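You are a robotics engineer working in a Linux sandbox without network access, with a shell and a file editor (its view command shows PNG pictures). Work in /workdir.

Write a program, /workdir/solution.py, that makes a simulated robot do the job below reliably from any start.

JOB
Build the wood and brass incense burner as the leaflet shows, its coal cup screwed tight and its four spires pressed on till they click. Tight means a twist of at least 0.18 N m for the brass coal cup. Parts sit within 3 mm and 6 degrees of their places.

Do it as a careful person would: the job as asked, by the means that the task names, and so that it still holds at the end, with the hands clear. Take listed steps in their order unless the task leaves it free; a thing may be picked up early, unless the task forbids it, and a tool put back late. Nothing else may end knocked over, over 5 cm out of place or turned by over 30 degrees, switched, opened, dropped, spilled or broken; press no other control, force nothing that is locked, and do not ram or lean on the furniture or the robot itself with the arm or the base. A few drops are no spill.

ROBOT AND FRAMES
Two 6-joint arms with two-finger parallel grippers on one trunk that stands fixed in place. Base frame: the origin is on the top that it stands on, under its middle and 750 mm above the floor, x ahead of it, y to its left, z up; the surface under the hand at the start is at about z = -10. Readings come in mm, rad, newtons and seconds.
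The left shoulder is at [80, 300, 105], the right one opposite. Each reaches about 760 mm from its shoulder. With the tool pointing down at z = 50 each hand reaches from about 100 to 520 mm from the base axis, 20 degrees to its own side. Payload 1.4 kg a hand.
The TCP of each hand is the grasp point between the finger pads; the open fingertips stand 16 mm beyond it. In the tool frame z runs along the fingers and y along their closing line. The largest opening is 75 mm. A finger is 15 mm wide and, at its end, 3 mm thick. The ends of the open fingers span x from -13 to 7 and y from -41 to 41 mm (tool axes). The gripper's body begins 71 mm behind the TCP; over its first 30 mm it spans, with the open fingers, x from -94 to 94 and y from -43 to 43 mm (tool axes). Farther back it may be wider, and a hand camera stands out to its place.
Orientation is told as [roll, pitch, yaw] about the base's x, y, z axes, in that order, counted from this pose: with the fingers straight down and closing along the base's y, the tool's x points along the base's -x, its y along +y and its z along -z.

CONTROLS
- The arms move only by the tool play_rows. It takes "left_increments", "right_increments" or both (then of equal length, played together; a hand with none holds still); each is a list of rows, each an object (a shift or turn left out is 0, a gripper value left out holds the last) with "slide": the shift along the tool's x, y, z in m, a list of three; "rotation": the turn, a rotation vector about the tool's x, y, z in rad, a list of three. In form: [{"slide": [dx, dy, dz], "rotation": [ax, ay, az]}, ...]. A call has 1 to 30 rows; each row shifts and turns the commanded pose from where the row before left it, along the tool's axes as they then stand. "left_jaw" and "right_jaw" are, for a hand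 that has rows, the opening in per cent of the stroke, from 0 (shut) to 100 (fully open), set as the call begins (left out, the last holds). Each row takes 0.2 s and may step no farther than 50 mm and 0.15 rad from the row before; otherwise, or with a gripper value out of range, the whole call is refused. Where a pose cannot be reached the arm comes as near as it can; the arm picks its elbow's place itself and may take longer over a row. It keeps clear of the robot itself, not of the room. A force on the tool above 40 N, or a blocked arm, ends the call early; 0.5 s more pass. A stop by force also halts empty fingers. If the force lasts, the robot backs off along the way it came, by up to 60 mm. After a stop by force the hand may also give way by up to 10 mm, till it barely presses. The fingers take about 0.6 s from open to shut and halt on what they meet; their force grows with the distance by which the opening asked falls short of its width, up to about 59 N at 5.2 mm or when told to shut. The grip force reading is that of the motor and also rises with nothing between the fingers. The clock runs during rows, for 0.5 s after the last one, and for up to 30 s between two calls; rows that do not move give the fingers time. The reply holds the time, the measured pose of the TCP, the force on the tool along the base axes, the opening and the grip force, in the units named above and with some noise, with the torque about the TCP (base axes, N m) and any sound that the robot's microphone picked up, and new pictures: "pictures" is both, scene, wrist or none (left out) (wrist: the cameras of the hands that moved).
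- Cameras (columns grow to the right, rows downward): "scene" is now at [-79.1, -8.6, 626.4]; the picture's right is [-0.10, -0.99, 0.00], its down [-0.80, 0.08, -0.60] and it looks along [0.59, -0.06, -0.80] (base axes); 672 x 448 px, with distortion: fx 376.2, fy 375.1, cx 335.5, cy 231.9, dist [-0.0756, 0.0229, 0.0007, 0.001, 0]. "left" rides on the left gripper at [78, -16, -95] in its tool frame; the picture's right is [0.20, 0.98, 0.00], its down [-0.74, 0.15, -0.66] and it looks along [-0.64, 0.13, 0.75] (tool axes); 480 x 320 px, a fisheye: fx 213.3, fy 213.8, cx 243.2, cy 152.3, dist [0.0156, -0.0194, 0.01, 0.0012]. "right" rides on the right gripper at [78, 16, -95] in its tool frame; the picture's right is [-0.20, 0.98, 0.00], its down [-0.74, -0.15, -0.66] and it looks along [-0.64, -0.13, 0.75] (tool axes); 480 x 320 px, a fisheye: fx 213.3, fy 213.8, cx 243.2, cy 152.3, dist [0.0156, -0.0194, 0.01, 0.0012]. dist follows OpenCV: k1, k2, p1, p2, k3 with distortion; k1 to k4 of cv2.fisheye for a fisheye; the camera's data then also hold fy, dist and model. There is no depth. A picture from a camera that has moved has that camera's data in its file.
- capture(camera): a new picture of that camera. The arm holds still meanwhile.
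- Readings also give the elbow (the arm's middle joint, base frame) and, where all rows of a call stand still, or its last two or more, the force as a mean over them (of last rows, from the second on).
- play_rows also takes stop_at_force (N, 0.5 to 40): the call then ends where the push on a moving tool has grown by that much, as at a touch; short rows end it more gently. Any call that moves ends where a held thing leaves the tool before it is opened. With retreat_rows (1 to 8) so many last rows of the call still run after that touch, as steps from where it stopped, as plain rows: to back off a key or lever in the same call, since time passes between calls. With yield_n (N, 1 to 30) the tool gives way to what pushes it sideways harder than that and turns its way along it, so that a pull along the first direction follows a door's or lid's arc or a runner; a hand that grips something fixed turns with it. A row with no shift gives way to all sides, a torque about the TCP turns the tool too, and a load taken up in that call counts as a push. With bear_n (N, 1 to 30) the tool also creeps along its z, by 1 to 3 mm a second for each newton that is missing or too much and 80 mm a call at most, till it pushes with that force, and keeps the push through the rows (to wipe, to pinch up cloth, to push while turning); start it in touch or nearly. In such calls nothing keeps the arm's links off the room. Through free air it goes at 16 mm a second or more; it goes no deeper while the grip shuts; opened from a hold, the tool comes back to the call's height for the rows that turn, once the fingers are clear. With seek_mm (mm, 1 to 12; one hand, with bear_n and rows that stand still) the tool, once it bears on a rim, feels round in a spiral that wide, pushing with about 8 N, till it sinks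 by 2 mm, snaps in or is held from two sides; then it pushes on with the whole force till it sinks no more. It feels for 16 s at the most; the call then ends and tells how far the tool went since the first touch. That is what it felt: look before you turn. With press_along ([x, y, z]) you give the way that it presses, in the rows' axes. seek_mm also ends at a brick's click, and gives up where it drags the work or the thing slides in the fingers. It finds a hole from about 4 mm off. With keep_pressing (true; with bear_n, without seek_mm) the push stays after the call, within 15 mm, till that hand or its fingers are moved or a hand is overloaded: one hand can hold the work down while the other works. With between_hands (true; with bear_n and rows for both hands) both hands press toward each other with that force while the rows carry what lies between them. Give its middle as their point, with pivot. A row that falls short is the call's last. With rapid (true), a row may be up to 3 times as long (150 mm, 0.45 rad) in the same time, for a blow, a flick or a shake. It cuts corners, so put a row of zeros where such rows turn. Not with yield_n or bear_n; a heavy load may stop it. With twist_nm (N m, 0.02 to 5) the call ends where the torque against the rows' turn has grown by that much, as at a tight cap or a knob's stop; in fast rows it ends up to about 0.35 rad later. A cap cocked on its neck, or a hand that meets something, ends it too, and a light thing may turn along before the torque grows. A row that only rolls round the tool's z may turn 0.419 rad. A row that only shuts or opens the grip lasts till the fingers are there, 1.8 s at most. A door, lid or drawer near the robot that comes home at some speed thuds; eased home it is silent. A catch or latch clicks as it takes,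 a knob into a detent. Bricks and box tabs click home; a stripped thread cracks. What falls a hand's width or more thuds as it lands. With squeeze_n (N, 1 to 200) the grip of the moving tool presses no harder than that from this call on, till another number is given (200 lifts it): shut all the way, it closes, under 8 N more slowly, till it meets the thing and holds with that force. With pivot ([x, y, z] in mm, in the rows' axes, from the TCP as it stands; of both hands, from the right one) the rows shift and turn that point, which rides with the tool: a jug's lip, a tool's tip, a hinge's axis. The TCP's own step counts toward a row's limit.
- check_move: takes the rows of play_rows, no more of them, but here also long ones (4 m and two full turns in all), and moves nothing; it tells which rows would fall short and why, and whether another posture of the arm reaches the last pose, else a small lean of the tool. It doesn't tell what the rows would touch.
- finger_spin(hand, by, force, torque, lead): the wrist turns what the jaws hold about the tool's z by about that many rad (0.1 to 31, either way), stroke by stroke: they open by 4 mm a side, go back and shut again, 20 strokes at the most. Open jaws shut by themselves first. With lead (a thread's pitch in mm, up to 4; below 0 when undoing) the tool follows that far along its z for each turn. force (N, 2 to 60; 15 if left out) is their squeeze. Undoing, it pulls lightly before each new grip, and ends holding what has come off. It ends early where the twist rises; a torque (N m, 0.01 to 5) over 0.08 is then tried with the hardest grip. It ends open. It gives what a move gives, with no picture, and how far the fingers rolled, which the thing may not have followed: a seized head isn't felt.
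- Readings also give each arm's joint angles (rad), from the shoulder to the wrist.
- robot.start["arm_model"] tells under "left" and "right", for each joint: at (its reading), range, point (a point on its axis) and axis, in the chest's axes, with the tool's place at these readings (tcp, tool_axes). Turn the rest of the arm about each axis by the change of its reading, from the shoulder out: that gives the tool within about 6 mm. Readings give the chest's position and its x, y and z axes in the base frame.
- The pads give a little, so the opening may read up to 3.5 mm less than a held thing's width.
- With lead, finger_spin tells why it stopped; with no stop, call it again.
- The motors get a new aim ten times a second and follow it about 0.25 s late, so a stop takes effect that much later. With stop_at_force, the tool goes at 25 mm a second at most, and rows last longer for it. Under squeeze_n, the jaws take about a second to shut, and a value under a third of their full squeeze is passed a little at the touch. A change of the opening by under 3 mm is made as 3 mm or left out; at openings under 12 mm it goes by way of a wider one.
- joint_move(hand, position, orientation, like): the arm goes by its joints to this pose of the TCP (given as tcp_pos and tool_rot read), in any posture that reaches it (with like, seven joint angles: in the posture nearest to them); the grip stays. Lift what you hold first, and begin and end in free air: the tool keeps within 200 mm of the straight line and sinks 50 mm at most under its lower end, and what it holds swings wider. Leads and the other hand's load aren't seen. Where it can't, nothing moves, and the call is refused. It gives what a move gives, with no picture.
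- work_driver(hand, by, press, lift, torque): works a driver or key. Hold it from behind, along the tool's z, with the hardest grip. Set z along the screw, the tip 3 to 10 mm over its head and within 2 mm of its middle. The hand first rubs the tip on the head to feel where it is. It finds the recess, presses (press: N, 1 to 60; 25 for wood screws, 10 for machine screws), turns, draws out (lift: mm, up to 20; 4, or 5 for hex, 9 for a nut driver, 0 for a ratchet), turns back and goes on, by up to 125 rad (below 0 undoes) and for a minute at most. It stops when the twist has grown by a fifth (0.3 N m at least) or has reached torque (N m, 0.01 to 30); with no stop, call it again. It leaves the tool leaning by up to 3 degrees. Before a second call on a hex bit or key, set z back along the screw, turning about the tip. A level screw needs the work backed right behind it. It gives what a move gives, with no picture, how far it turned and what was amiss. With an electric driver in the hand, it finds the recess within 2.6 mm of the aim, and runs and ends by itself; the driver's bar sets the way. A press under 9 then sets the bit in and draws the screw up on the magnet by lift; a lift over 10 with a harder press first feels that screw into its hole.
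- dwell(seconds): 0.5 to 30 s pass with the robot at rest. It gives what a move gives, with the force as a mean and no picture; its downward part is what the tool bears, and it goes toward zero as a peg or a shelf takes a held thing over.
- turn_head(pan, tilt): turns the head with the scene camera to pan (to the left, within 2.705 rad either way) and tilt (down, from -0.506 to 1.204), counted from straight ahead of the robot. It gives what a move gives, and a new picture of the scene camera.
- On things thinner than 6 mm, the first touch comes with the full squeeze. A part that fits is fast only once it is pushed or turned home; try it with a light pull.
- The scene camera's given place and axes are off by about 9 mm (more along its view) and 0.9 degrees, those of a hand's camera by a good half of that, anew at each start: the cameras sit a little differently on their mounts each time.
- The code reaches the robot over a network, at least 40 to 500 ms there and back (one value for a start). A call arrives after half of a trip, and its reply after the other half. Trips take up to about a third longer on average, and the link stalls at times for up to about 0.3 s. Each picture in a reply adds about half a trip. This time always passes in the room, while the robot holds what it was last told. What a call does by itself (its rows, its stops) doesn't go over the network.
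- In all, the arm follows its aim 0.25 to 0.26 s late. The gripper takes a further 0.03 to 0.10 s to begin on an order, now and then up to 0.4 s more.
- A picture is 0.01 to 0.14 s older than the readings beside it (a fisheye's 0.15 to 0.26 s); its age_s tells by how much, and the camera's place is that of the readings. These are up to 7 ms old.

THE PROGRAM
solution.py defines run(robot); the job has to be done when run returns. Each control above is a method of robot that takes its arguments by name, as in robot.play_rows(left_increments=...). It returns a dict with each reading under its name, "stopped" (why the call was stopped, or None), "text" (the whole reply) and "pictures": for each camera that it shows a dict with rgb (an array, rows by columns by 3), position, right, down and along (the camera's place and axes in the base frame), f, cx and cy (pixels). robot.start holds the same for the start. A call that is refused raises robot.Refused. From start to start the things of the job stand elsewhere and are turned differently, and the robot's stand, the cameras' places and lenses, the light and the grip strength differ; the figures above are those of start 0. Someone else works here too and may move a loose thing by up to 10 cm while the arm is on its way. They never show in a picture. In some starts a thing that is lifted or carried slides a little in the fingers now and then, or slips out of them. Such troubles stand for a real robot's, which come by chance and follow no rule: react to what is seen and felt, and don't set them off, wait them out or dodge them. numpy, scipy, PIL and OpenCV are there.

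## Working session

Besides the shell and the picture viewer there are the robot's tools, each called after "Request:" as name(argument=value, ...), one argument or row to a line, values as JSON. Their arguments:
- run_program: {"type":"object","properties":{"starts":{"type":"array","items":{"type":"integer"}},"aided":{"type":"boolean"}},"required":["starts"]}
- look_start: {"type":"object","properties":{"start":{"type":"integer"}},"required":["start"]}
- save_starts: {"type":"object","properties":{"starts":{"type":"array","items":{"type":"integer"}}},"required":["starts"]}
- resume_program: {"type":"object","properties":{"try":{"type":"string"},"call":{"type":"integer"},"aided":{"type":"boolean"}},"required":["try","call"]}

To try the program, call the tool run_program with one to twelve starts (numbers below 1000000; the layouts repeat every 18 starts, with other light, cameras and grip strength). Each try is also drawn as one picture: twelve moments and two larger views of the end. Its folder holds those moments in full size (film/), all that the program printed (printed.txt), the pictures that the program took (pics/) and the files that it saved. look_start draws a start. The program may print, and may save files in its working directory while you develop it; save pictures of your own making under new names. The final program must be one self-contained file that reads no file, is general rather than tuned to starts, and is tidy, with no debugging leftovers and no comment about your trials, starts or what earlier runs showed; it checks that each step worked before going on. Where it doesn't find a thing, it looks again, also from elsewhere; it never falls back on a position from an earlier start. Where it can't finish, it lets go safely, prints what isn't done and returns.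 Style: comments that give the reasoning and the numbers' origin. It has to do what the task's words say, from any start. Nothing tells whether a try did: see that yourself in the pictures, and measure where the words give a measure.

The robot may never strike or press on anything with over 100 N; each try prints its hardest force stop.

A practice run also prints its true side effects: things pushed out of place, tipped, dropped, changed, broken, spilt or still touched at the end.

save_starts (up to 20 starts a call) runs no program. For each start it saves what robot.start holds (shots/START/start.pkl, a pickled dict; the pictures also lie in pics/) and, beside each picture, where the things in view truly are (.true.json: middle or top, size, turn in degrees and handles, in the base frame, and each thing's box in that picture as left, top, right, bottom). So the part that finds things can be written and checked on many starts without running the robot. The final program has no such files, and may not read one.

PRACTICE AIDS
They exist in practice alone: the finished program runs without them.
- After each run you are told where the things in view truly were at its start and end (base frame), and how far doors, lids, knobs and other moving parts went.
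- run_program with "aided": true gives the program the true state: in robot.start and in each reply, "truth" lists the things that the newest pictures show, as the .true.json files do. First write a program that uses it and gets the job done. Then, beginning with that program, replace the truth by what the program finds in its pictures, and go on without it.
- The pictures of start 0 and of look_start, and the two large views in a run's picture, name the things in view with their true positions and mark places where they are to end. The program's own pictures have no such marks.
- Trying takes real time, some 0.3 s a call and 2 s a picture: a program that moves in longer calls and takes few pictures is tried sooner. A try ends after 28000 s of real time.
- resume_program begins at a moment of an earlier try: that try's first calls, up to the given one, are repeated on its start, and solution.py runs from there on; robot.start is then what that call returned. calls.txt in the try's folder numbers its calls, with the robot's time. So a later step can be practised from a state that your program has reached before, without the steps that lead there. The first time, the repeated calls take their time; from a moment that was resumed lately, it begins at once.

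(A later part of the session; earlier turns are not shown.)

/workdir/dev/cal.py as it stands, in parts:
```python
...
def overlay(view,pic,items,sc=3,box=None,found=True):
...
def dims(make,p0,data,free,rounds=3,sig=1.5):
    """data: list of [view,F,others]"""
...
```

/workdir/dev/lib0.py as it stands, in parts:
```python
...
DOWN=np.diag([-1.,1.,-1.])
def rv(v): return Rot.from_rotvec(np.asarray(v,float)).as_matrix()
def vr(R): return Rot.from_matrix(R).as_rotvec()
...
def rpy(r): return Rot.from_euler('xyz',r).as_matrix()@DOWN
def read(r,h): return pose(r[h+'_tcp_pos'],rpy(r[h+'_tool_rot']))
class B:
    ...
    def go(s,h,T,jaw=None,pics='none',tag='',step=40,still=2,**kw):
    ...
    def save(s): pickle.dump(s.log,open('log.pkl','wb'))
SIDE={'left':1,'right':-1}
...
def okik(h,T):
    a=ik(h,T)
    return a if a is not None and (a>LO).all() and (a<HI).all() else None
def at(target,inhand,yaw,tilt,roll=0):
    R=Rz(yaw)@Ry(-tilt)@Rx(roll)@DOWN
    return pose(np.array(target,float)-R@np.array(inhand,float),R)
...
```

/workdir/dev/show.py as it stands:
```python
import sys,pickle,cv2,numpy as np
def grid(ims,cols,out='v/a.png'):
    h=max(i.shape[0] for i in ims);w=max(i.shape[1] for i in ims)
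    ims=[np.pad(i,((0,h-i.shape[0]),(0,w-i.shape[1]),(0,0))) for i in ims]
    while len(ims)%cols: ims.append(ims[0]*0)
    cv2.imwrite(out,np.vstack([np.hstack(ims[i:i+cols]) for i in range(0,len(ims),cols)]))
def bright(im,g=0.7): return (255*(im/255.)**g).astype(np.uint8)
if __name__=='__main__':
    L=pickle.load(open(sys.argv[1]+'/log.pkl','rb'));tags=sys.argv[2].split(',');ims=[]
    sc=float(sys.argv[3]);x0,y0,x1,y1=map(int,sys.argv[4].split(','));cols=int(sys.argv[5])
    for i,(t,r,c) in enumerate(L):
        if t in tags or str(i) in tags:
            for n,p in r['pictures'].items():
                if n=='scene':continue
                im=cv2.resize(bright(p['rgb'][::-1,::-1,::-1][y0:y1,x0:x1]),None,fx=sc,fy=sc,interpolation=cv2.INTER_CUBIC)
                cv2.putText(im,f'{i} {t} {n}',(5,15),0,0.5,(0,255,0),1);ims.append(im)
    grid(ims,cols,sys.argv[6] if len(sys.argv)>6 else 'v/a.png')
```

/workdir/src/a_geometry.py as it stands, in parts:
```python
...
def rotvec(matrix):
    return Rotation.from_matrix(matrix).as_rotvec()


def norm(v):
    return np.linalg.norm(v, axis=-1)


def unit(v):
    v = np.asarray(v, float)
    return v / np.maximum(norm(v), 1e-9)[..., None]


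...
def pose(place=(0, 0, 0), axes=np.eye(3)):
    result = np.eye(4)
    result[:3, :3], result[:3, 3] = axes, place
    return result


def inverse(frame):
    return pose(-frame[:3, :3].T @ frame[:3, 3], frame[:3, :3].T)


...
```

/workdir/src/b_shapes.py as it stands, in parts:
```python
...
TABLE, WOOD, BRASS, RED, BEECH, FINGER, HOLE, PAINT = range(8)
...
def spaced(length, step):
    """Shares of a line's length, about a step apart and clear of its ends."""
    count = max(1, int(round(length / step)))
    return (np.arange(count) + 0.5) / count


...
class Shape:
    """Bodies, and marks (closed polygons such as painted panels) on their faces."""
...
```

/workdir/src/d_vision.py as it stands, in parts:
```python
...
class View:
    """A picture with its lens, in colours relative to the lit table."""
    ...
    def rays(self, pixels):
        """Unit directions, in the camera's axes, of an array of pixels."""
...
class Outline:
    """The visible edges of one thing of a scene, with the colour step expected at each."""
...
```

View /workdir/v/a.png

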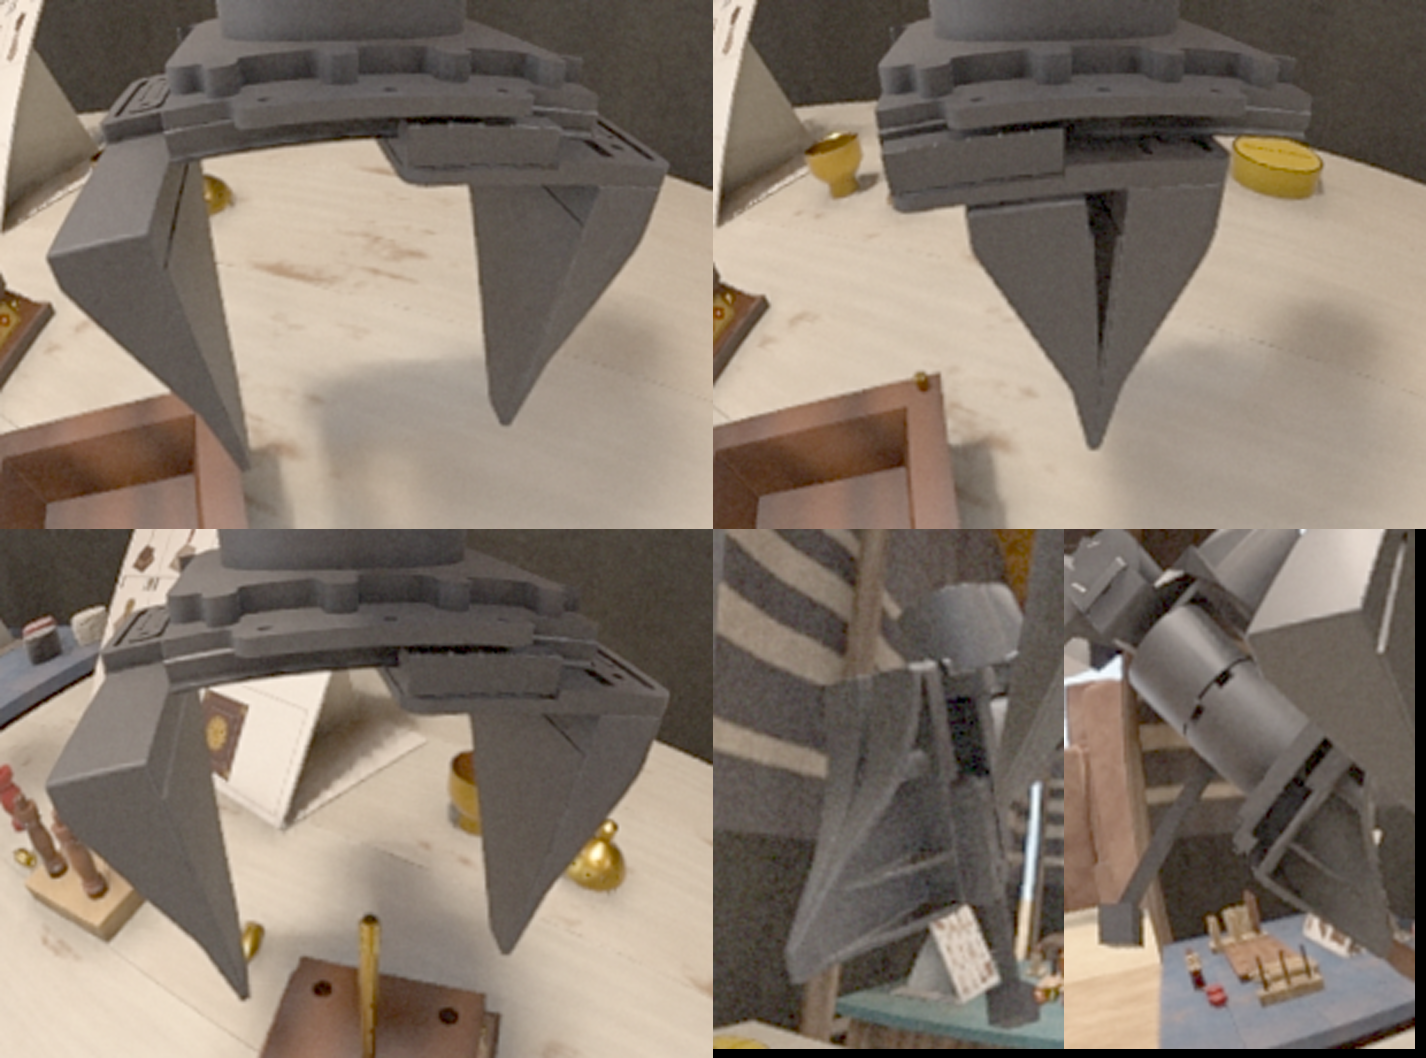

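```bash
cd /workdir; cat >> src/b_shapes.py <<'E'
class Block:
    """A convex piece of a finger between two cross-sections of four corners each."""

    material = FINGER

    def __init__(self, first, second, capped):
        self.planes = np.unique(ConvexHull(np.vstack([first, second])).equations.round(6), axis=0)
        lines = list(zip(first, second)) + list(zip(first, np.roll(first, 1, 0))) * capped
        self.lines = np.array([[a + s * (b - a), unit(b - a)] for a, b in lines
                               for s in spaced(norm(b - a), 1.5)])

    def edges(self, eye):
        normals, offsets = self.planes[:, :3], self.planes[:, 3]
        on = abs(self.lines[:, 0] @ normals.T + offsets) < 0.01
        facing = normals @ eye + offsets > 0
        outline = self.lines[(on & facing).any(1) & (on & ~facing).any(1)]
        return outline[:, 0], outline[:, 1]

    def trace(self, eye, rays):
        slope = rays @ self.planes[:, :3].T + 1e-12
        t = -(self.planes[:, :3] @ eye + self.planes[:, 3]) / slope
        enter, leave = np.where(slope < 0, t, 0).max(1), np.where(slope > 0, t, np.inf).min(1)
        return np.where(enter < leave, enter, np.inf)


E
cat > dev/k.py <<'E'
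exec(open('dev/cal.py').read())
L=pickle.load(open('runs/004_start4/log.pkl','rb'))
r=L[36][1];v=View(r['pictures']['right'])
T=pose(r['right_tcp_pos'],Rotation.from_euler('xyz',r['right_tool_rot']).as_matrix()@DOWN)
M=inverse(T)@v.given
def ray(p,ox=0): return M[:3,:3]@v.rays([[479-((p[0]-ox+.5)/2.3-.5+80),319-((p[1]+.5)/2.3-.5)]])[0]
for n,a,b,s in (('tip+',(246,468),(1094,448),1),('kink+',(205,418),(1074,393),1),('sh out+',(50,258),(969,212),1),('sh in+',(153,236),(1085,203),1),('tip-',(506,424),(1097,448),-1),('kink-',(540,358),(1118,395),-1),('sh-',(640,238),(1213,245),-1),('base-',(667,165),(1228,152),-1),('basein-',(603,185),(1127,190),-1)):
    ra,rb=ray(a),ray(b,713)
    t,res,*_=np.linalg.lstsq(np.c_[ra,-rb],[0,s*37.25,0],rcond=None)
    print(n,M[:3,3]+rb*t[1],np.sqrt(res))
for n,p,y in (('inner back+',(203,165),37.25),('',(247,455),37.25),('inner back-',(473,185),-37.25),('',(491,400),-37.25),('pad front-',(580,238),-37.25),('',(520,375),-37.25),('padfront+',(168,268),37.25)):
    ra=ray(p);print(n,M[:3,3]+ra*(y-M[1,3])/ra[1])
E
python3 dev/k.py
```

```text
tip+ [ 4.9  -6.34 16.74] [0.62]
kink+ [ 4.07 -0.84 -7.06] [0.1]
sh out+ [  3.73  16.79 -56.82] [0.84]
sh in+ [  3.86  -2.69 -56.02] [0.29]
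tip- [ 4.33 -7.37 17.89] [0.24]
kink- [  7.1  -10.76  -7.44] [3.64]
sh- [  3.25 -29.02 -44.47] [0.23]
base- [  4.39 -27.79 -64.99] [0.69]
basein- [  8.71  -8.35 -60.42] [0.36]
inner back+ [-101.2    37.25  -25.02]
 [-33.73  37.25  65.97]
inner back- [-29.86 -37.25 -41.11]
 [  3.37 -37.25   5.61]
pad front- [ 16.21 -37.25 -54.04]
 [ 11.72 -37.25 -13.56]
padfront+ [-10.13  37.25 -39.84]
```

```bash
cd /workdir; cat >> dev/cal.py <<'E'
def read(r,h): return pose(r[h+'_tcp_pos'],Rotation.from_euler('xyz',r[h+'_tool_rot']).as_matrix()@DOWN)
E
cat > dev/cal_fing.py <<'E'
exec(open('dev/cal.py').read())
def make(p,w=75):
    g=type('p',(),p)
    S=[(g.z0,g.b0,g.f,g.t0),(g.z1,g.b1,g.f,g.t1),(g.z2,g.b2,g.f,g.t2),(g.z3,g.b3,g.f,g.t3)]
    B=[]
    for s in (1,-1):
        sec=[np.array([[b,s*w/2,z],[f,s*w/2,z],[f,s*(w/2+t),z],[b,s*(w/2+t),z]]) for z,b,f,t in S]
        B+=[Block(sec[i],sec[i+1],i==0) for i in range(3)]
    return Shape(B)
p=dict(z0=17,b0=0,f=4,t0=1.2,z1=13,b1=-4,t1=2.2,z2=-7,b2=-20,t2=6,z3=-42,b3=-55,t3=21.3)
data=[];pics=[];Ms=[]
for s in range(18):
    r=pickle.load(open(f'shots/{s}/start.pkl','rb'))
    for h in ('left','right'):
        pic=r['pictures'][h];v=View(pic);F=inverse(v.given)@read(r,h)
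        G,o=fit1(v,make(p),F,sig=(5,5,5,.05,.05,.05))
        G=pose(G[:3,3],F[:3,:3]);G,o=fit1(v,make(p),G,0,sig=(5,5,5,.006,.006,.006))
        data.append([v,G,(),(5,5,5,.006,.006,.006)]);pics.append(pic);Ms.append(F)
import functools
fit1=functools.partial(fit1,sig=(5,5,5,.003,.003,.003))
p=dims(make,p,data,[k for k in p if k not in('f','z3','z1','z0')],5,sig=4)
E=np.array([np.r_[F[:3,:3].T@(d[1][:3,3]-F[:3,3]),rotvec(F[:3,:3].T@d[1][:3,:3])/DEG,inverse(d[1])[:3,3]] for d,F in zip(data,Ms)])
print(E[::2],E[1::2],E[::2].mean(0),E[1::2].mean(0),E.std(0),sep='\n')
grid([overlay(d[0],pic,[(Outline(d[0],[(make(p),d[1])],0),d[1])],650) for d,pic in zip(data,pics)][16:22],2)
E
time python3 dev/cal_fing.py
```

```text
b0=-7.22±0.40 t0=-0.32±0.22 b1=-13.11±0.14 t1=2.10±0.06 z2=-11.46±0.20 b2=-30.80±0.19 t2=6.41±0.07 b3=-51.11±0.16 t3=19.09±0.09 [0.23 0.3  0.22 0.31 0.24 0.22 0.28 0.2  0.24 0.23 0.23 0.23 0.28 0.22 0.22 0.27 0.25 0.2  0.25 0.24 0.24 0.24 0.27 0.33 0.25 0.26 0.25 0.26 0.22 0.23 0.3  0.18 0.25
 0.21 0.21 0.22]
[[   4.65    1.58   -2.2     0.07    0.14    0.03   73.25  -16.39  -91.47]
 [  -1.39    2.79    4.9     0.02    0.22    0.05   79.43  -17.66  -98.56]
 [  -8.12    1.11    7.58   -0.03    0.3     0.09   85.42  -15.71 -100.41]
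 [  -3.45    0.7     9.19    0.07    0.17    0.08   80.15  -15.35 -101.27]
 [   0.18   -0.1    -3.96   -0.14    0.13    0.14   77.68  -14.48  -89.95]
 [   3.8     2.21    6.93   -0.04   -0.01    0.06   73.9   -16.84 -100.92]
 [   1.16    0.69    3.45   -0.08    0.05    0.13   76.82  -15.59  -97.67]
 [   0.63   -2.42    0.71   -0.2     0.11    0.14   77.05  -12.21  -94.51]
 [  -0.99    4.92    0.8    -0.34    0.19    0.21   79.12  -19.81  -94.83]
 [   7.2    -1.77   -2.64   -0.11    0.08    0.09   70.7   -13.13  -91.23]
 [   8.15    1.13   -4.6    -0.07   -0.04    0.09   69.61  -15.95  -89.19]
 [   8.7    -2.16   -5.23   -0.05   -0.07    0.08   68.62  -12.28  -88.78]
 [  -2.44    1.46    4.11    0.05    0.09    0.05   80.28  -16.18  -97.83]
 [  -1.88    3.38    4.62   -0.04    0.16    0.16   79.76  -18.4   -98.12]
 [   2.29    0.05   -6.15    0.06    0.1     0.08   75.42  -14.99  -87.73]
 [  -1.97   -8.31    5.23   -0.06    0.06    0.08   79.65   -6.36  -99.4 ]
 [   6.26   -0.68   -1.98    0.03   -0.07    0.02   71.13  -13.9   -91.82]
 [  -2.31    5.15    6.4    -0.05    0.07    0.07   79.91  -19.59 -100.32]]
[[  0.86  -4.05  -5.65   0.37   0.06  -0.18  75.98  18.48 -89.91]
 [ 12.6    1.04   3.75   0.03   0.07  -0.06  66.29  14.09 -97.96]
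 [ -3.02   5.84   0.71   0.15  -0.03  -0.13  79.64   8.78 -96.  ]
 [  5.63  -1.53  -7.73   0.07   0.21  -0.08  71.72  16.2  -87.7 ]
 [  0.42  -6.67   4.25   0.13   0.13  -0.09  76.65  21.49 -99.53]
 [  2.03  -4.86  -0.29   0.33   0.25  -0.26  75.63  19.61 -95.04]
 [  2.22   2.99 -14.28   0.07   0.1   -0.08  75.02  11.8  -81.4 ]
 [  7.71  -2.94  -5.73   0.03  -0.01  -0.06  69.29  17.84 -89.75]
 [  7.66  -2.63  -9.49   0.24   0.15  -0.17  69.47  17.42 -86.28]
 [  4.42  -4.1   -7.22   0.05  -0.09  -0.04  72.77  18.7  -88.84]
 [  8.31  -1.05  -4.6    0.07   0.04  -0.06  68.85  15.78 -90.97]
 [ -0.44   3.96  -1.48   0.08   0.03  -0.09  77.89  10.8  -94.11]
 [  4.92  -2.24   1.63   0.22   0.13  -0.16  72.24  16.94 -96.93]
 [  3.19  -2.93  -6.09  -0.02   0.08  -0.08  74.08  17.98 -89.28]
 [  0.46  -4.55   2.64   0.16   0.22  -0.14  77.24  19.59 -98.38]
 [  5.56  -0.91  -6.32   0.01   0.18  -0.07  71.73  15.7  -89.25]
 [  0.11  -2.81  -6.27   0.13  -0.01  -0.05  77.14  17.68 -89.68]
 [  5.63  -0.27  -9.17   0.22   0.15  -0.11  71.96  15.25 -86.19]]
[  1.14   0.54   1.51  -0.05   0.09   0.09  76.55 -15.27 -95.22]
[  3.79  -1.54  -3.96   0.13   0.09  -0.11  73.53  16.34 -91.51]
[ 4.32  3.25  5.61  0.14  0.09  0.11  4.26 16.11  5.06]
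real	0m6.432s
user	0m6.390s
sys	0m0.241s
```

View /workdir/v/a.png

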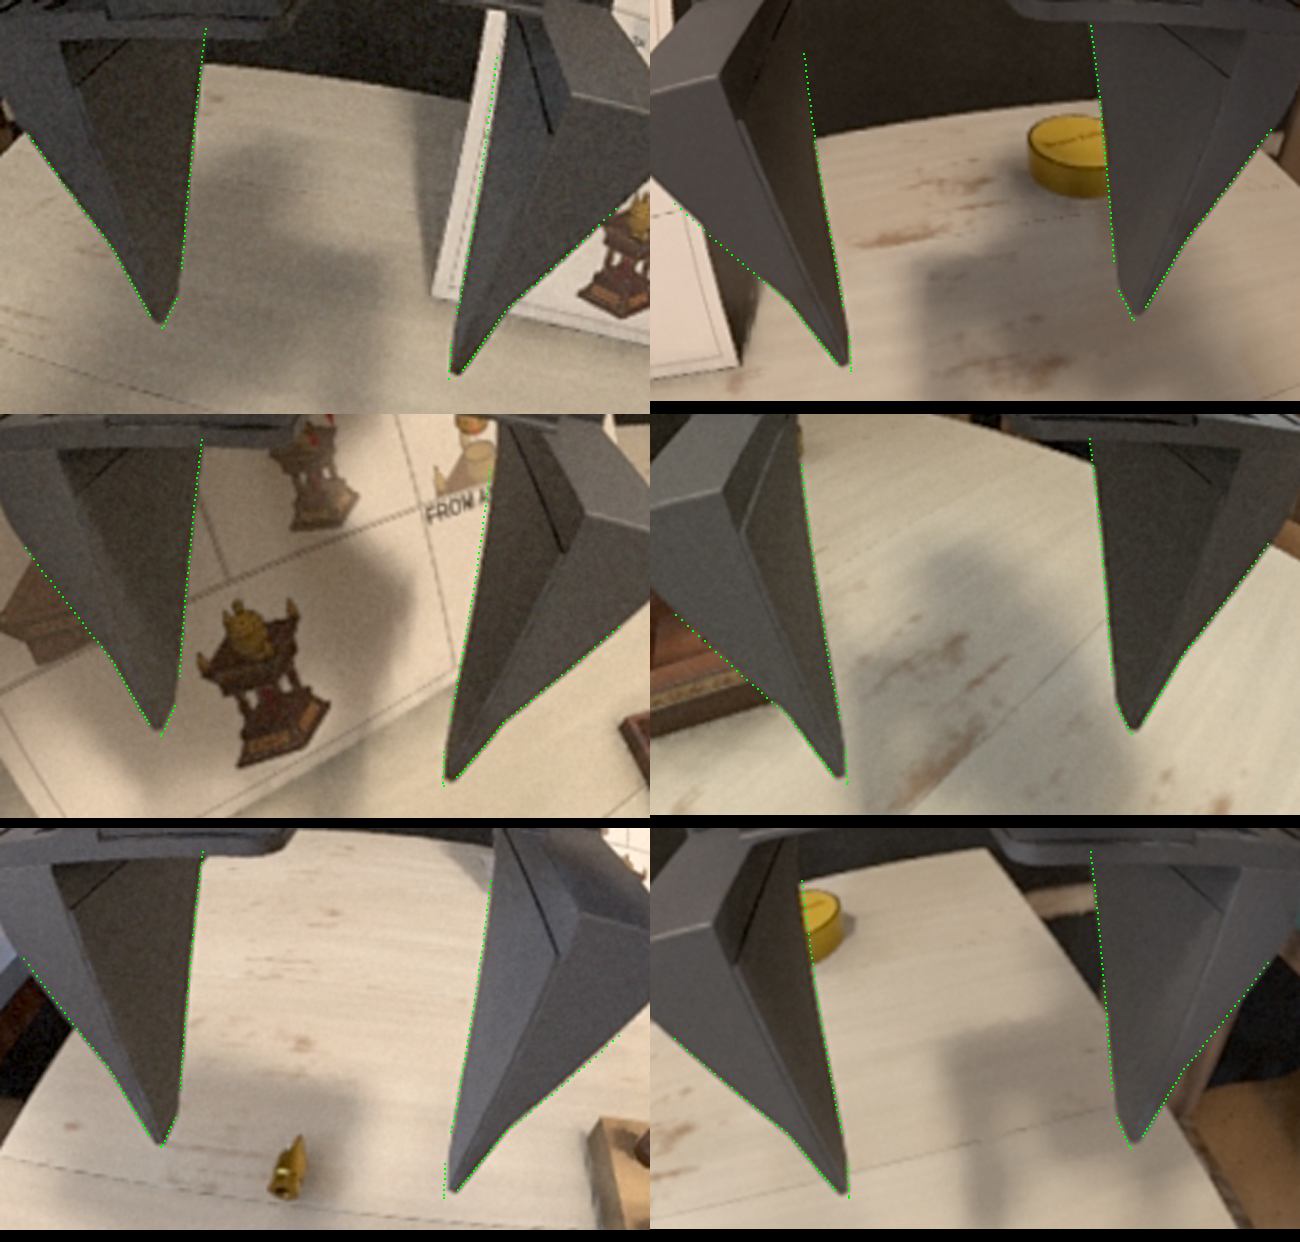

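```bash
cd /workdir; cat > dev/e4.py <<'E'
def run(robot):
    b=B(robot);rng=np.random.default_rng(1)
    tr={t['name']:t for t in robot.start['truth']}
    def az(h,p): return np.arctan2(p[1]-300*SIDE[h],p[0]-60)
    park={h:pose([370,300*SIDE[h],230],rpy([0,-0.6,0])) for h in SIDE}
    for h in SIDE: b.go(h,park[h])
    z=tr['incense burner foot']['foot_top_z'][0]
    for h in SIDE:
        b.go(h,at([170,450*SIDE[h],175],[0,0,0],0.3*SIDE[h],0.1))
        for j in (100,66,33,0,33,66,100): b.go(h,b.cmd[h],jaw=j,still=4,pics='wrist',tag='fing')
        b.go(h,park[h])
        n=0
        while n<32:
            f=np.array([*[t for t in b.log[0][1]['truth'] if t['name']=='incense burner foot'][0]['centre'][:2],z+50])
            T=at(f,[rng.uniform(-70,30),rng.uniform(-90,90),rng.uniform(60,200)],az(h,f)+rng.uniform(-1.6,1.6),rng.uniform(-0.2,0.6),rng.uniform(-.5,.5))
            a=okik(h,T)
            if a is None or T[2,3]<z+190 or T[0,3]>430 or T[0,3]<170 or (T@[78,0,-95,1])[2]<z+200 or a[1]<-0.6: continue
            T0=b.cmd[h];w=vr(T0[:3,:3].T@T[:3,:3])
            if any(okik(h,pose(T0[:3,3]+s*(T[:3,3]-T0[:3,3]),T0[:3,:3]@rv(s*w))) is None for s in np.linspace(0,1,12)): continue
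            b.go(h,T,pics='wrist',tag='foot',still=2);n+=1
            if n in(5,20):
                for d in ([6,0,0],[-6,0,0],[0,6,0],[0,-6,0],[0,0,6],[0,0,-6]):
                    b.go(h,pose(T[:3,3]+np.array(d)*2,T[:3,:3]),still=0)
                    b.go(h,T,pics='wrist',tag='hyst',still=1)
        b.go(h,park[h])
    # semantics
    h='left';p=[200,170,z+60]
    b.go(h,at([220,200,200],[0,0,0],az(h,p),0.4),jaw=0)
    T=at(p,[0,0,0],az(h,p),0)
    b.go(h,T,tag='A')
    for i in range(3): b.go(h,T,still=0,tag='still')
    for ax in range(3):
        for d in (0.5,0.5,0.5,0.5,0.5,-0.5,-0.5,-0.5,-0.5,-0.5):
            T=T.copy();T[ax,3]+=d;b.go(h,T,still=0,tag='step')
    r=b.go(h,pose(T[:3,3]-[0,0,60],T[:3,:3]),still=0,step=4,stop_at_force=5,tag='touch');print(r['text'])
    for i in range(2): b.go(h,b.cmd[h],tag='still')
    for i in range(6): b.go(h,pose(b.cmd[h][:3,3]-[0,0,3],T[:3,:3]),tag='press')
    for i in range(4): b.go(h,pose(b.cmd[h][:3,3]+[0,0,8],T[:3,:3]),tag='up')
    r=b.go(h,b.cmd[h],still=14,bear_n=20,tag='bear');print(r['text'])
    for i in range(2): b.go(h,b.cmd[h],tag='still')
    b.go(h,pose(b.cmd[h][:3,3]+[0,0,30],T[:3,:3]),tag='up')
    b.save()
E
cat dev/lib0.py dev/e4.py > solution.py
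```

```text
(no output)
```

Request:
run_program(
  starts=[4,22,40],
  aided=true,
)

```text
start 4: the program ran to its end; ended at 327 s after 186 calls; force stops 0; side effects: none; picture: runs/005_start4/film.png
truly, at the start (base frame, mm): incense burner foot middle [284.0, -118.0, 68.0], turned 11.0 degrees; turned pillar middle [373.0, 164.0, 44.0], turned -90.0 degrees; turned pillar middle [373.0, 112.0, 44.0], turned -90.0 degrees; turned pillar middle [321.0, 164.0, 44.0], turned -90.0 degrees; turned pillar middle [321.0, 112.0, 44.0], turned -90.0 degrees; red middle spindle middle [359.0, 292.0, 24.0], turned -28.0 degrees; incense burner head middle [249.0, -399.0, 20.0], turned -147.0 degrees; pierced brass dome middle [513.0, -202.0, 17.0], turned 109.0 degrees; brass coal cup middle [522.0, -103.0, 19.0], turned 49.0 degrees; brass corner spire middle [335.0, -11.0, 0.0], turned -158.0 degrees; brass corner spire middle [323.0, 239.0, 0.0], turned 90.0 degrees; brass corner spire middle [158.0, 38.0, 0.0], turned 113.0 degrees; brass corner spire middle [310.0, 316.0, 0.0], turned 32.0 degrees; pillar holder middle [347.0, 138.0, 2.0], turned -90.0 degrees; leaflet middle [597.0, 206.0, 125.0], turned -107.0 degrees; tin of brass polish middle [647.0, -496.0, 6.0], turned -84.0 degrees
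truly, at the end (base frame, mm): incense burner foot middle [284.0, -118.0, 68.0], turned 11.0 degrees; turned pillar middle [373.0, 112.0, 44.0], turned -90.0 degrees; turned pillar middle [321.0, 112.0, 44.0], turned -90.0 degrees; red middle spindle middle [359.0, 292.0, 24.0], turned -28.0 degrees; incense burner head middle [249.0, -399.0, 20.0], turned -147.0 degrees; pierced brass dome middle [513.0, -202.0, 17.0], turned 109.0 degrees; brass coal cup middle [522.0, -103.0, 19.0], turned 49.0 degrees; brass corner spire middle [335.0, -11.0, 0.0], turned -158.0 degrees; brass corner spire middle [323.0, 239.0, 0.0], turned 90.0 degrees; brass corner spire middle [158.0, 38.0, 0.0], turned 113.0 degrees; brass corner spire middle [310.0, 316.0, 0.0], turned 32.0 degrees; pillar holder middle [347.0, 138.0, 2.0], turned -90.0 degrees; leaflet middle [597.0, 206.0, 125.0], turned -107.0 degrees; tin of brass polish middle [647.0, -496.0, 6.0], turned -84.0 degrees
9, 0.0] 0.0 None
still left t 307.2 cmd [200. 170.  -8.] err [-0.6  0.6 18.3] [-0.2  0.2  0.1] F [0.2, -0.9, 0.3] 0.0 None
press left t 308.5 cmd [200. 170. -11.] err [-0.7  0.4 21. ] [-0.2  0.2 -0. ] F [-0.5, -1.1, 2.6] 0.0 None
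press left t 309.7 cmd [200. 170. -14.] err [-0.8  0.1 23.9] [-0.2  0.2 -0. ] F [-0.3, 0.8, 3.7] 0.0 None
press left t 310.9 cmd [200. 170. -17.] err [-0.6  0.3 26.8] [-0.2  0.2 -0. ] F [-1.3, 0.5, 7.8] 0.0 None
press left t 312.1 cmd [200. 170. -20.] err [-0.4  0.4 29.7] [-0.2  0.2 -0. ] F [-1.5, 0.6, 11.6] 0.0 None
press left t 313.4 cmd [200. 170. -23.] err [-0.4  0.3 32.5] [-0.2  0.2 -0. ] F [-1.3, 0.1, 14.5] 0.0 None
press left t 314.6 cmd [200. 170. -26.] err [-0.3  0.4 35.4] [-0.2  0.2  0.1] F [-2.1, 0.0, 19.4] 0.0 None
up left t 315.8 cmd [200. 170. -18.] err [-0.4  0.4 27.7] [-0.2  0.2 -0. ] F [-0.7, -0.5, 11.1] 0.0 None
up left t 317.1 cmd [200. 170. -10.] err [-0.4  0.5 20. ] [-0.2  0.2 -0. ] F [-0.3, -1.3, 4.7] 0.0 None
up left t 318.3 cmd [200. 170.  -2.] err [-1.8  1.1 16.3] [ 0.1  0.5 -0.1] F [0.0, -0.5, -0.9] 0.0 None
up left t 319.5 cmd [200. 170.   6.] err [-1.   0.8 16. ] [-0.1  0.4 -0.1] F [0.1, 0.0, -0.2] 0.0 None
bear left t 323.1 cmd [200. 170.   6.] err [-0.5 -0.2  3.3] [-0.3  0.1 -0.1] F [1.0, -1.9, 22.0] 0.0 None
time_s: 323.1
left_tcp_pos: [199.5, 169.8, 9.3]
left_tool_rot: [-0.005, -0.003, -0.75]
left_wrist_force: [1.0, -1.9, 22.0]
left_mean force: [0.19, -0.48, 15.66]
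left_wrist_torque: [0.13, 0.07, -0.03]
left_grip_width: 0.0
left_grasp_force: 42.9
left_joint angles: [0.747, -0.03, 0.0, 2.334, 0.836, 1.566, -0.003]
left_elbow: [69.0, 292.0, 369.0]
right_tcp_pos: [368.8, -300.7, 228.2]
right_tool_rot: [-0.011, -0.599, 0.01]
right_wrist_force: [0.1, 0.1, -0.4]
right_mean force: [-0.04, 0.31, -0.06]
right_wrist_torque: [-0.01, 0.0, 0.02]
right_grip_width: 75.0
right_grasp_force: 0.0
right_joint angles: [0.0, -0.18, 0.0, 1.641, 1.082, 1.574, -0.009]
right_elbow: [33.0, -299.8, 365.1]
left joints allow a turn about the tool's z of: [2.269, -2.269]
chest position: [0.1, -0.1, 105.0]
chest axes: [[1.0, 0.0, 0.0001], [0.0, 1.0, 0.0001], [-0.0001, -0.0001, 1.0]]
head pan, tilt: [-0.213, 0.993]
still left t 324.4 cmd [200. 170.   6.] err [-0.5 -0.2  3.3] [-0.3  0.1 -0.1] F [-0.6, -1.0, 21.7] 0.0 None
still left t 325.6 cmd [200. 170.   6.] err [-0.5 -0.2  3.3] [-0.3  0.1 -0.1] F [0.3, -0.6, 20.8] 0.0 None
up left t 326.8 cmd [200. 170.  36.] err [ -4.1   3.4 -18.4] [ 0.4  0.9 -0.2] F [0.5, -0.1, -1.0] 0.0 None

start 22: the program ran to its end; ended at 347 s after 186 calls; force stops 0; side effects: none; picture: runs/005_start22/film.png
truly, at the start (base frame, mm): incense burner foot middle [284.0, -118.0, 69.0], turned 11.0 degrees; turned pillar middle [373.0, 164.0, 46.0], turned -90.0 degrees; turned pillar middle [373.0, 112.0, 46.0], turned -90.0 degrees; turned pillar middle [321.0, 164.0, 46.0], turned -90.0 degrees; turned pillar middle [321.0, 112.0, 46.0], turned -90.0 degrees; red middle spindle middle [359.0, 292.0, 26.0], turned -28.0 degrees; incense burner head middle [249.0, -399.0, 22.0], turned -147.0 degrees; pierced brass dome middle [513.0, -202.0, 19.0], turned 109.0 degrees; brass coal cup middle [522.0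, -103.0, 21.0], turned 49.0 degrees; brass corner spire middle [335.0, -11.0, 1.0], turned -158.0 degrees; brass corner spire middle [323.0, 239.0, 1.0], turned 90.0 degrees; brass corner spire middle [158.0, 38.0, 1.0], turned 113.0 degrees; brass corner spire middle [310.0, 316.0, 1.0], turned 32.0 degrees; pillar holder middle [347.0, 138.0, 4.0], turned -90.0 degrees; leaflet middle [597.0, 206.0, 126.0], turned -107.0 degrees; tin of brass polish middle [647.0, -496.0, 8.0], turned -84.0 degrees
truly, at the end (base frame, mm): incense burner foot middle [284.0, -118.0, 69.0], turned 11.0 degrees; turned pillar middle [321.0, 112.0, 46.0], turned -90.0 degrees; red middle spindle middle [359.0, 292.0, 26.0], turned -28.0 degrees; incense burner head middle [249.0, -399.0, 22.0], turned -147.0 degrees; pierced brass dome middle [513.0, -202.0, 19.0], turned 109.0 degrees; brass coal cup middle [522.0, -103.0, 21.0], turned 49.0 degrees; brass corner spire middle [335.0, -11.0, 1.0], turned -158.0 degrees; brass corner spire middle [323.0, 239.0, 1.0], turned 90.0 degrees; brass corner spire middle [158.0, 38.0, 1.0], turned 113.0 degrees; brass corner spire middle [310.0, 316.0, 1.0], turned 32.0 degrees; pillar holder middle [347.0, 138.0, 4.0], turned -90.0 degrees; leaflet middle [597.0, 206.0, 126.0], turned -107.0 degrees; tin of brass polish middle [647.0, -496.0, 8.0], turned -84.0 degrees
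[0.0, -1.2, -0.4] 0.0 None
still left t 326.0 cmd [200. 170.  -6.] err [ 0.2  1.5 17.8] [ 0.   0.4 -0.3] F [0.2, -0.1, 0.5] 0.0 None
press left t 327.3 cmd [200. 170.  -9.] err [ 0.6  1.2 20.2] [ 0.   0.3 -0.2] F [-0.3, -0.6, 3.0] 0.0 None
press left t 328.5 cmd [200. 170. -12.] err [ 0.8  1.3 23.1] [ 0.   0.3 -0.2] F [-0.7, -0.2, 5.2] 0.0 None
press left t 329.8 cmd [200. 170. -15.] err [ 0.6  1.1 25.9] [ 0.   0.3 -0.2] F [0.4, 0.2, 8.6] 0.0 None
press left t 331.1 cmd [200. 170. -18.] err [ 0.5  1.1 28.8] [ 0.   0.3 -0.2] F [0.3, -0.5, 12.2] 0.0 None
press left t 332.4 cmd [200. 170. -21.] err [ 0.3  0.8 31.7] [-0.   0.3 -0.3] F [0.9, 0.9, 15.0] 0.0 None
press left t 333.7 cmd [200. 170. -24.] err [ 0.6  1.1 34.7] [-0.1  0.3 -0.2] F [0.2, -1.0, 17.2] 0.0 None
up left t 335.0 cmd [200. 170. -16.] err [ 0.8  1.3 26.9] [-0.1  0.3 -0.2] F [-0.6, 0.0, 11.8] 0.0 None
up left t 336.2 cmd [200. 170.  -8.] err [ 0.7  1.2 19.3] [-0.1  0.3 -0.2] F [-0.5, 0.3, 3.8] 0.0 None
up left t 337.5 cmd [200. 170.   0.] err [-0.7  2.7 13.8] [ 0.2  0.6 -0.2] F [0.0, -0.4, 0.2] 0.0 None
up left t 338.8 cmd [200. 170.   8.] err [ 0.   2.6 13.7] [ 0.1  0.4 -0.2] F [-0.2, -0.3, -0.7] 0.0 None
bear left t 342.5 cmd [200. 170.   8.] err [0.8 1.1 2.5] [-0.2  0.2 -0.3] F [-1.0, -0.5, 20.1] 0.0 None
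time_s: 342.5
left_tcp_pos: [200.8, 171.1, 10.5]
left_tool_rot: [-0.004, 0.0, -0.754]
left_wrist_force: [-1.0, -0.5, 20.1]
left_mean force: [-0.2, -0.72, 15.78]
left_wrist_torque: [0.04, 0.02, -0.04]
left_grip_width: 0.0
left_grasp_force: 45.9
left_joint angles: [0.74, -0.03, 0.0, 2.328, 0.843, 1.567, -0.012]
left_elbow: [68.9, 292.0, 368.9]
right_tcp_pos: [369.4, -299.1, 229.1]
right_tool_rot: [-0.005, -0.592, 0.003]
right_wrist_force: [-0.1, 0.2, 0.0]
right_mean force: [0.01, -0.07, 0.01]
right_wrist_torque: [0.04, 0.0, -0.01]
right_grip_width: 74.9
right_grasp_force: 0.0
right_joint angles: [0.007, -0.169, 0.0, 1.627, 1.094, 1.578, 0.002]
right_elbow: [35.0, -299.9, 365.1]
left joints allow a turn about the tool's z of: [2.094, -2.269]
chest position: [-0.0, 0.0, 104.9]
chest axes: [[1.0, 0.0, 0.0001], [0.0, 1.0, 0.0001], [-0.0001, -0.0001, 1.0]]
head pan, tilt: [-0.202, 0.965]
still left t 343.8 cmd [200. 170.   8.] err [0.8 1.1 2.5] [-0.2  0.2 -0.3] F [0.3, -1.0, 20.9] 0.0 None
still left t 345.0 cmd [200. 170.   8.] err [0.8 1.1 2.5] [-0.2  0.2 -0.3] F [-0.4, -1.1, 20.8] 0.0 None
up left t 346.5 cmd [200. 170.  38.] err [ -1.5   4.6 -18.9] [ 0.6  1.  -0.3] F [0.1, 0.2, -1.2] 0.0 None

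start 40: the program ran to its end; ended at 372 s after 186 calls; force stops 0; side effects: none; picture: runs/005_start40/film.png
truly, at the start (base frame, mm): incense burner foot middle [284.0, -118.0, 75.0], turned 11.0 degrees; turned pillar middle [373.0, 164.0, 52.0], turned -90.0 degrees; turned pillar middle [373.0, 112.0, 52.0], turned -90.0 degrees; turned pillar middle [321.0, 164.0, 52.0], turned -90.0 degrees; turned pillar middle [321.0, 112.0, 52.0], turned -90.0 degrees; red middle spindle middle [359.0, 292.0, 32.0], turned -28.0 degrees; incense burner head middle [249.0, -399.0, 28.0], turned -147.0 degrees; pierced brass dome middle [513.0, -202.0, 25.0], turned 109.0 degrees; brass coal cup middle [522.0, -103.0, 27.0], turned 49.0 degrees; brass corner spire middle [335.0, -11.0, 8.0], turned -158.0 degrees; brass corner spire middle [323.0, 239.0, 8.0], turned 90.0 degrees; brass corner spire middle [158.0, 38.0, 8.0], turned 113.0 degrees; brass corner spire middle [310.0, 316.0, 8.0], turned 32.0 degrees; pillar holder middle [347.0, 138.0, 10.0], turned -90.0 degrees; leaflet middle [597.0, 206.0, 133.0], turned -107.0 degrees; tin of brass polish middle [647.0, -496.0, 14.0], turned -84.0 degrees
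truly, at the end (base frame, mm): incense burner foot middle [284.0, -118.0, 75.0], turned 11.0 degrees; turned pillar middle [321.0, 112.0, 52.0], turned -90.0 degrees; red middle spindle middle [359.0, 292.0, 32.0], turned -28.0 degrees; incense burner head middle [249.0, -399.0, 28.0], turned -147.0 degrees; pierced brass dome middle [513.0, -202.0, 25.0], turned 109.0 degrees; brass coal cup middle [522.0, -103.0, 27.0], turned 49.0 degrees; brass corner spire middle [335.0, -11.0, 8.0], turned -158.0 degrees; brass corner spire middle [323.0, 239.0, 8.0], turned 90.0 degrees; brass corner spire middle [158.0, 38.0, 8.0], turned 113.0 degrees; brass corner spire middle [310.0, 316.0, 8.0], turned 32.0 degrees; pillar holder middle [347.0, 138.0, 10.0], turned -90.0 degrees; leaflet middle [597.0, 206.0, 133.0], turned -107.0 degrees; tin of brass polish middle [647.0, -496.0, 14.0], turned -84.0 degrees
0.7, -0.2, 0.6] 0.0 None
still left t 350.1 cmd [200. 170.   0.] err [-0.7  1.3 18. ] [-0.1  0.3 -0.2] F [-1.1, 0.3, 0.1] 0.0 None
press left t 351.5 cmd [200. 170.  -3.] err [ 0.   0.8 20.8] [-0.3  0.1 -0.2] F [-0.6, -0.3, 2.5] 0.0 None
press left t 352.8 cmd [200. 170.  -6.] err [ 0.2  0.9 23.7] [-0.3  0.1 -0.2] F [0.4, -0.9, 4.7] 0.0 None
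press left t 354.2 cmd [200. 170.  -9.] err [ 0.3  1.  26.6] [-0.3  0.1 -0.1] F [-1.6, -0.2, 8.3] 0.0 None
press left t 355.6 cmd [200. 170. -12.] err [ 0.2  0.9 29.5] [-0.3  0.1 -0.1] F [-0.2, -0.5, 12.1] 0.0 None
press left t 356.9 cmd [200. 170. -15.] err [ 0.1  0.7 32.4] [-0.3  0.1 -0.2] F [-0.9, -1.2, 14.5] 0.0 None
press left t 358.3 cmd [200. 170. -18.] err [ 0.2  0.8 35.3] [-0.3  0.1 -0.2] F [-0.7, 0.0, 17.6] 0.0 None
up left t 359.6 cmd [200. 170. -10.] err [ 0.2  0.9 27.5] [-0.3  0.1 -0.2] F [0.4, 0.0, 10.7] 0.0 None
up left t 361.0 cmd [200. 170.  -2.] err [ 0.1  0.9 19.8] [-0.3  0.1 -0.2] F [0.2, -0.5, 3.9] 0.0 None
up left t 362.3 cmd [200. 170.   6.] err [-1.5  2.4 14.8] [-0.   0.6 -0.2] F [0.2, 0.5, -0.5] 0.0 None
up left t 363.6 cmd [200. 170.  14.] err [-0.8  1.8 15. ] [-0.1  0.3 -0.3] F [0.2, -0.2, -1.2] 0.0 None
bear left t 367.4 cmd [200. 170.  14.] err [0.3 0.5 2.9] [-0.2  0.2 -0.2] F [1.8, -0.4, 20.5] 0.0 None
time_s: 367.4
left_tcp_pos: [200.3, 170.5, 16.9]
left_tool_rot: [-0.005, 0.0, -0.752]
left_wrist_force: [1.8, -0.4, 20.5]
left_mean force: [0.19, -0.64, 15.48]
left_wrist_torque: [0.07, 0.11, 0.02]
left_grip_width: 0.0
left_grasp_force: 44.9
left_joint angles: [0.742, -0.042, 0.0, 2.311, 0.873, 1.566, -0.009]
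left_elbow: [67.0, 294.1, 369.1]
right_tcp_pos: [368.0, -299.1, 228.9]
right_tool_rot: [0.003, -0.599, 0.009]
right_wrist_force: [-0.1, -0.4, 0.4]
right_mean force: [-0.03, 0.15, -0.03]
right_wrist_torque: [-0.02, -0.02, 0.0]
right_grip_width: 74.9
right_grasp_force: 0.0
right_joint angles: [0.0, -0.18, 0.0, 1.637, 1.087, 1.564, -0.007]
right_elbow: [33.0, -300.1, 365.1]
left joints allow a turn about the tool's z of: [2.094, -2.269]
chest position: [-0.1, -0.1, 105.0]
chest axes: [[1.0, 0.0, 0.0001], [0.0, 1.0, 0.0001], [-0.0001, -0.0001, 1.0]]
head pan, tilt: [-0.145, 1.077]
still left t 368.8 cmd [200. 170.  14.] err [0.3 0.5 2.9] [-0.2  0.2 -0.2] F [0.5, -2.0, 20.3] 0.0 None
still left t 370.1 cmd [200. 170.  14.] err [0.3 0.5 2.9] [-0.2  0.2 -0.2] F [0.0, -0.6, 20.2] 0.0 None
up left t 371.5 cmd [200. 170.  44.] err [ -3.3   4.4 -19.5] [ 0.6  1.3 -0.2] F [0.1, -1.5, -0.3] 0.0 None
```

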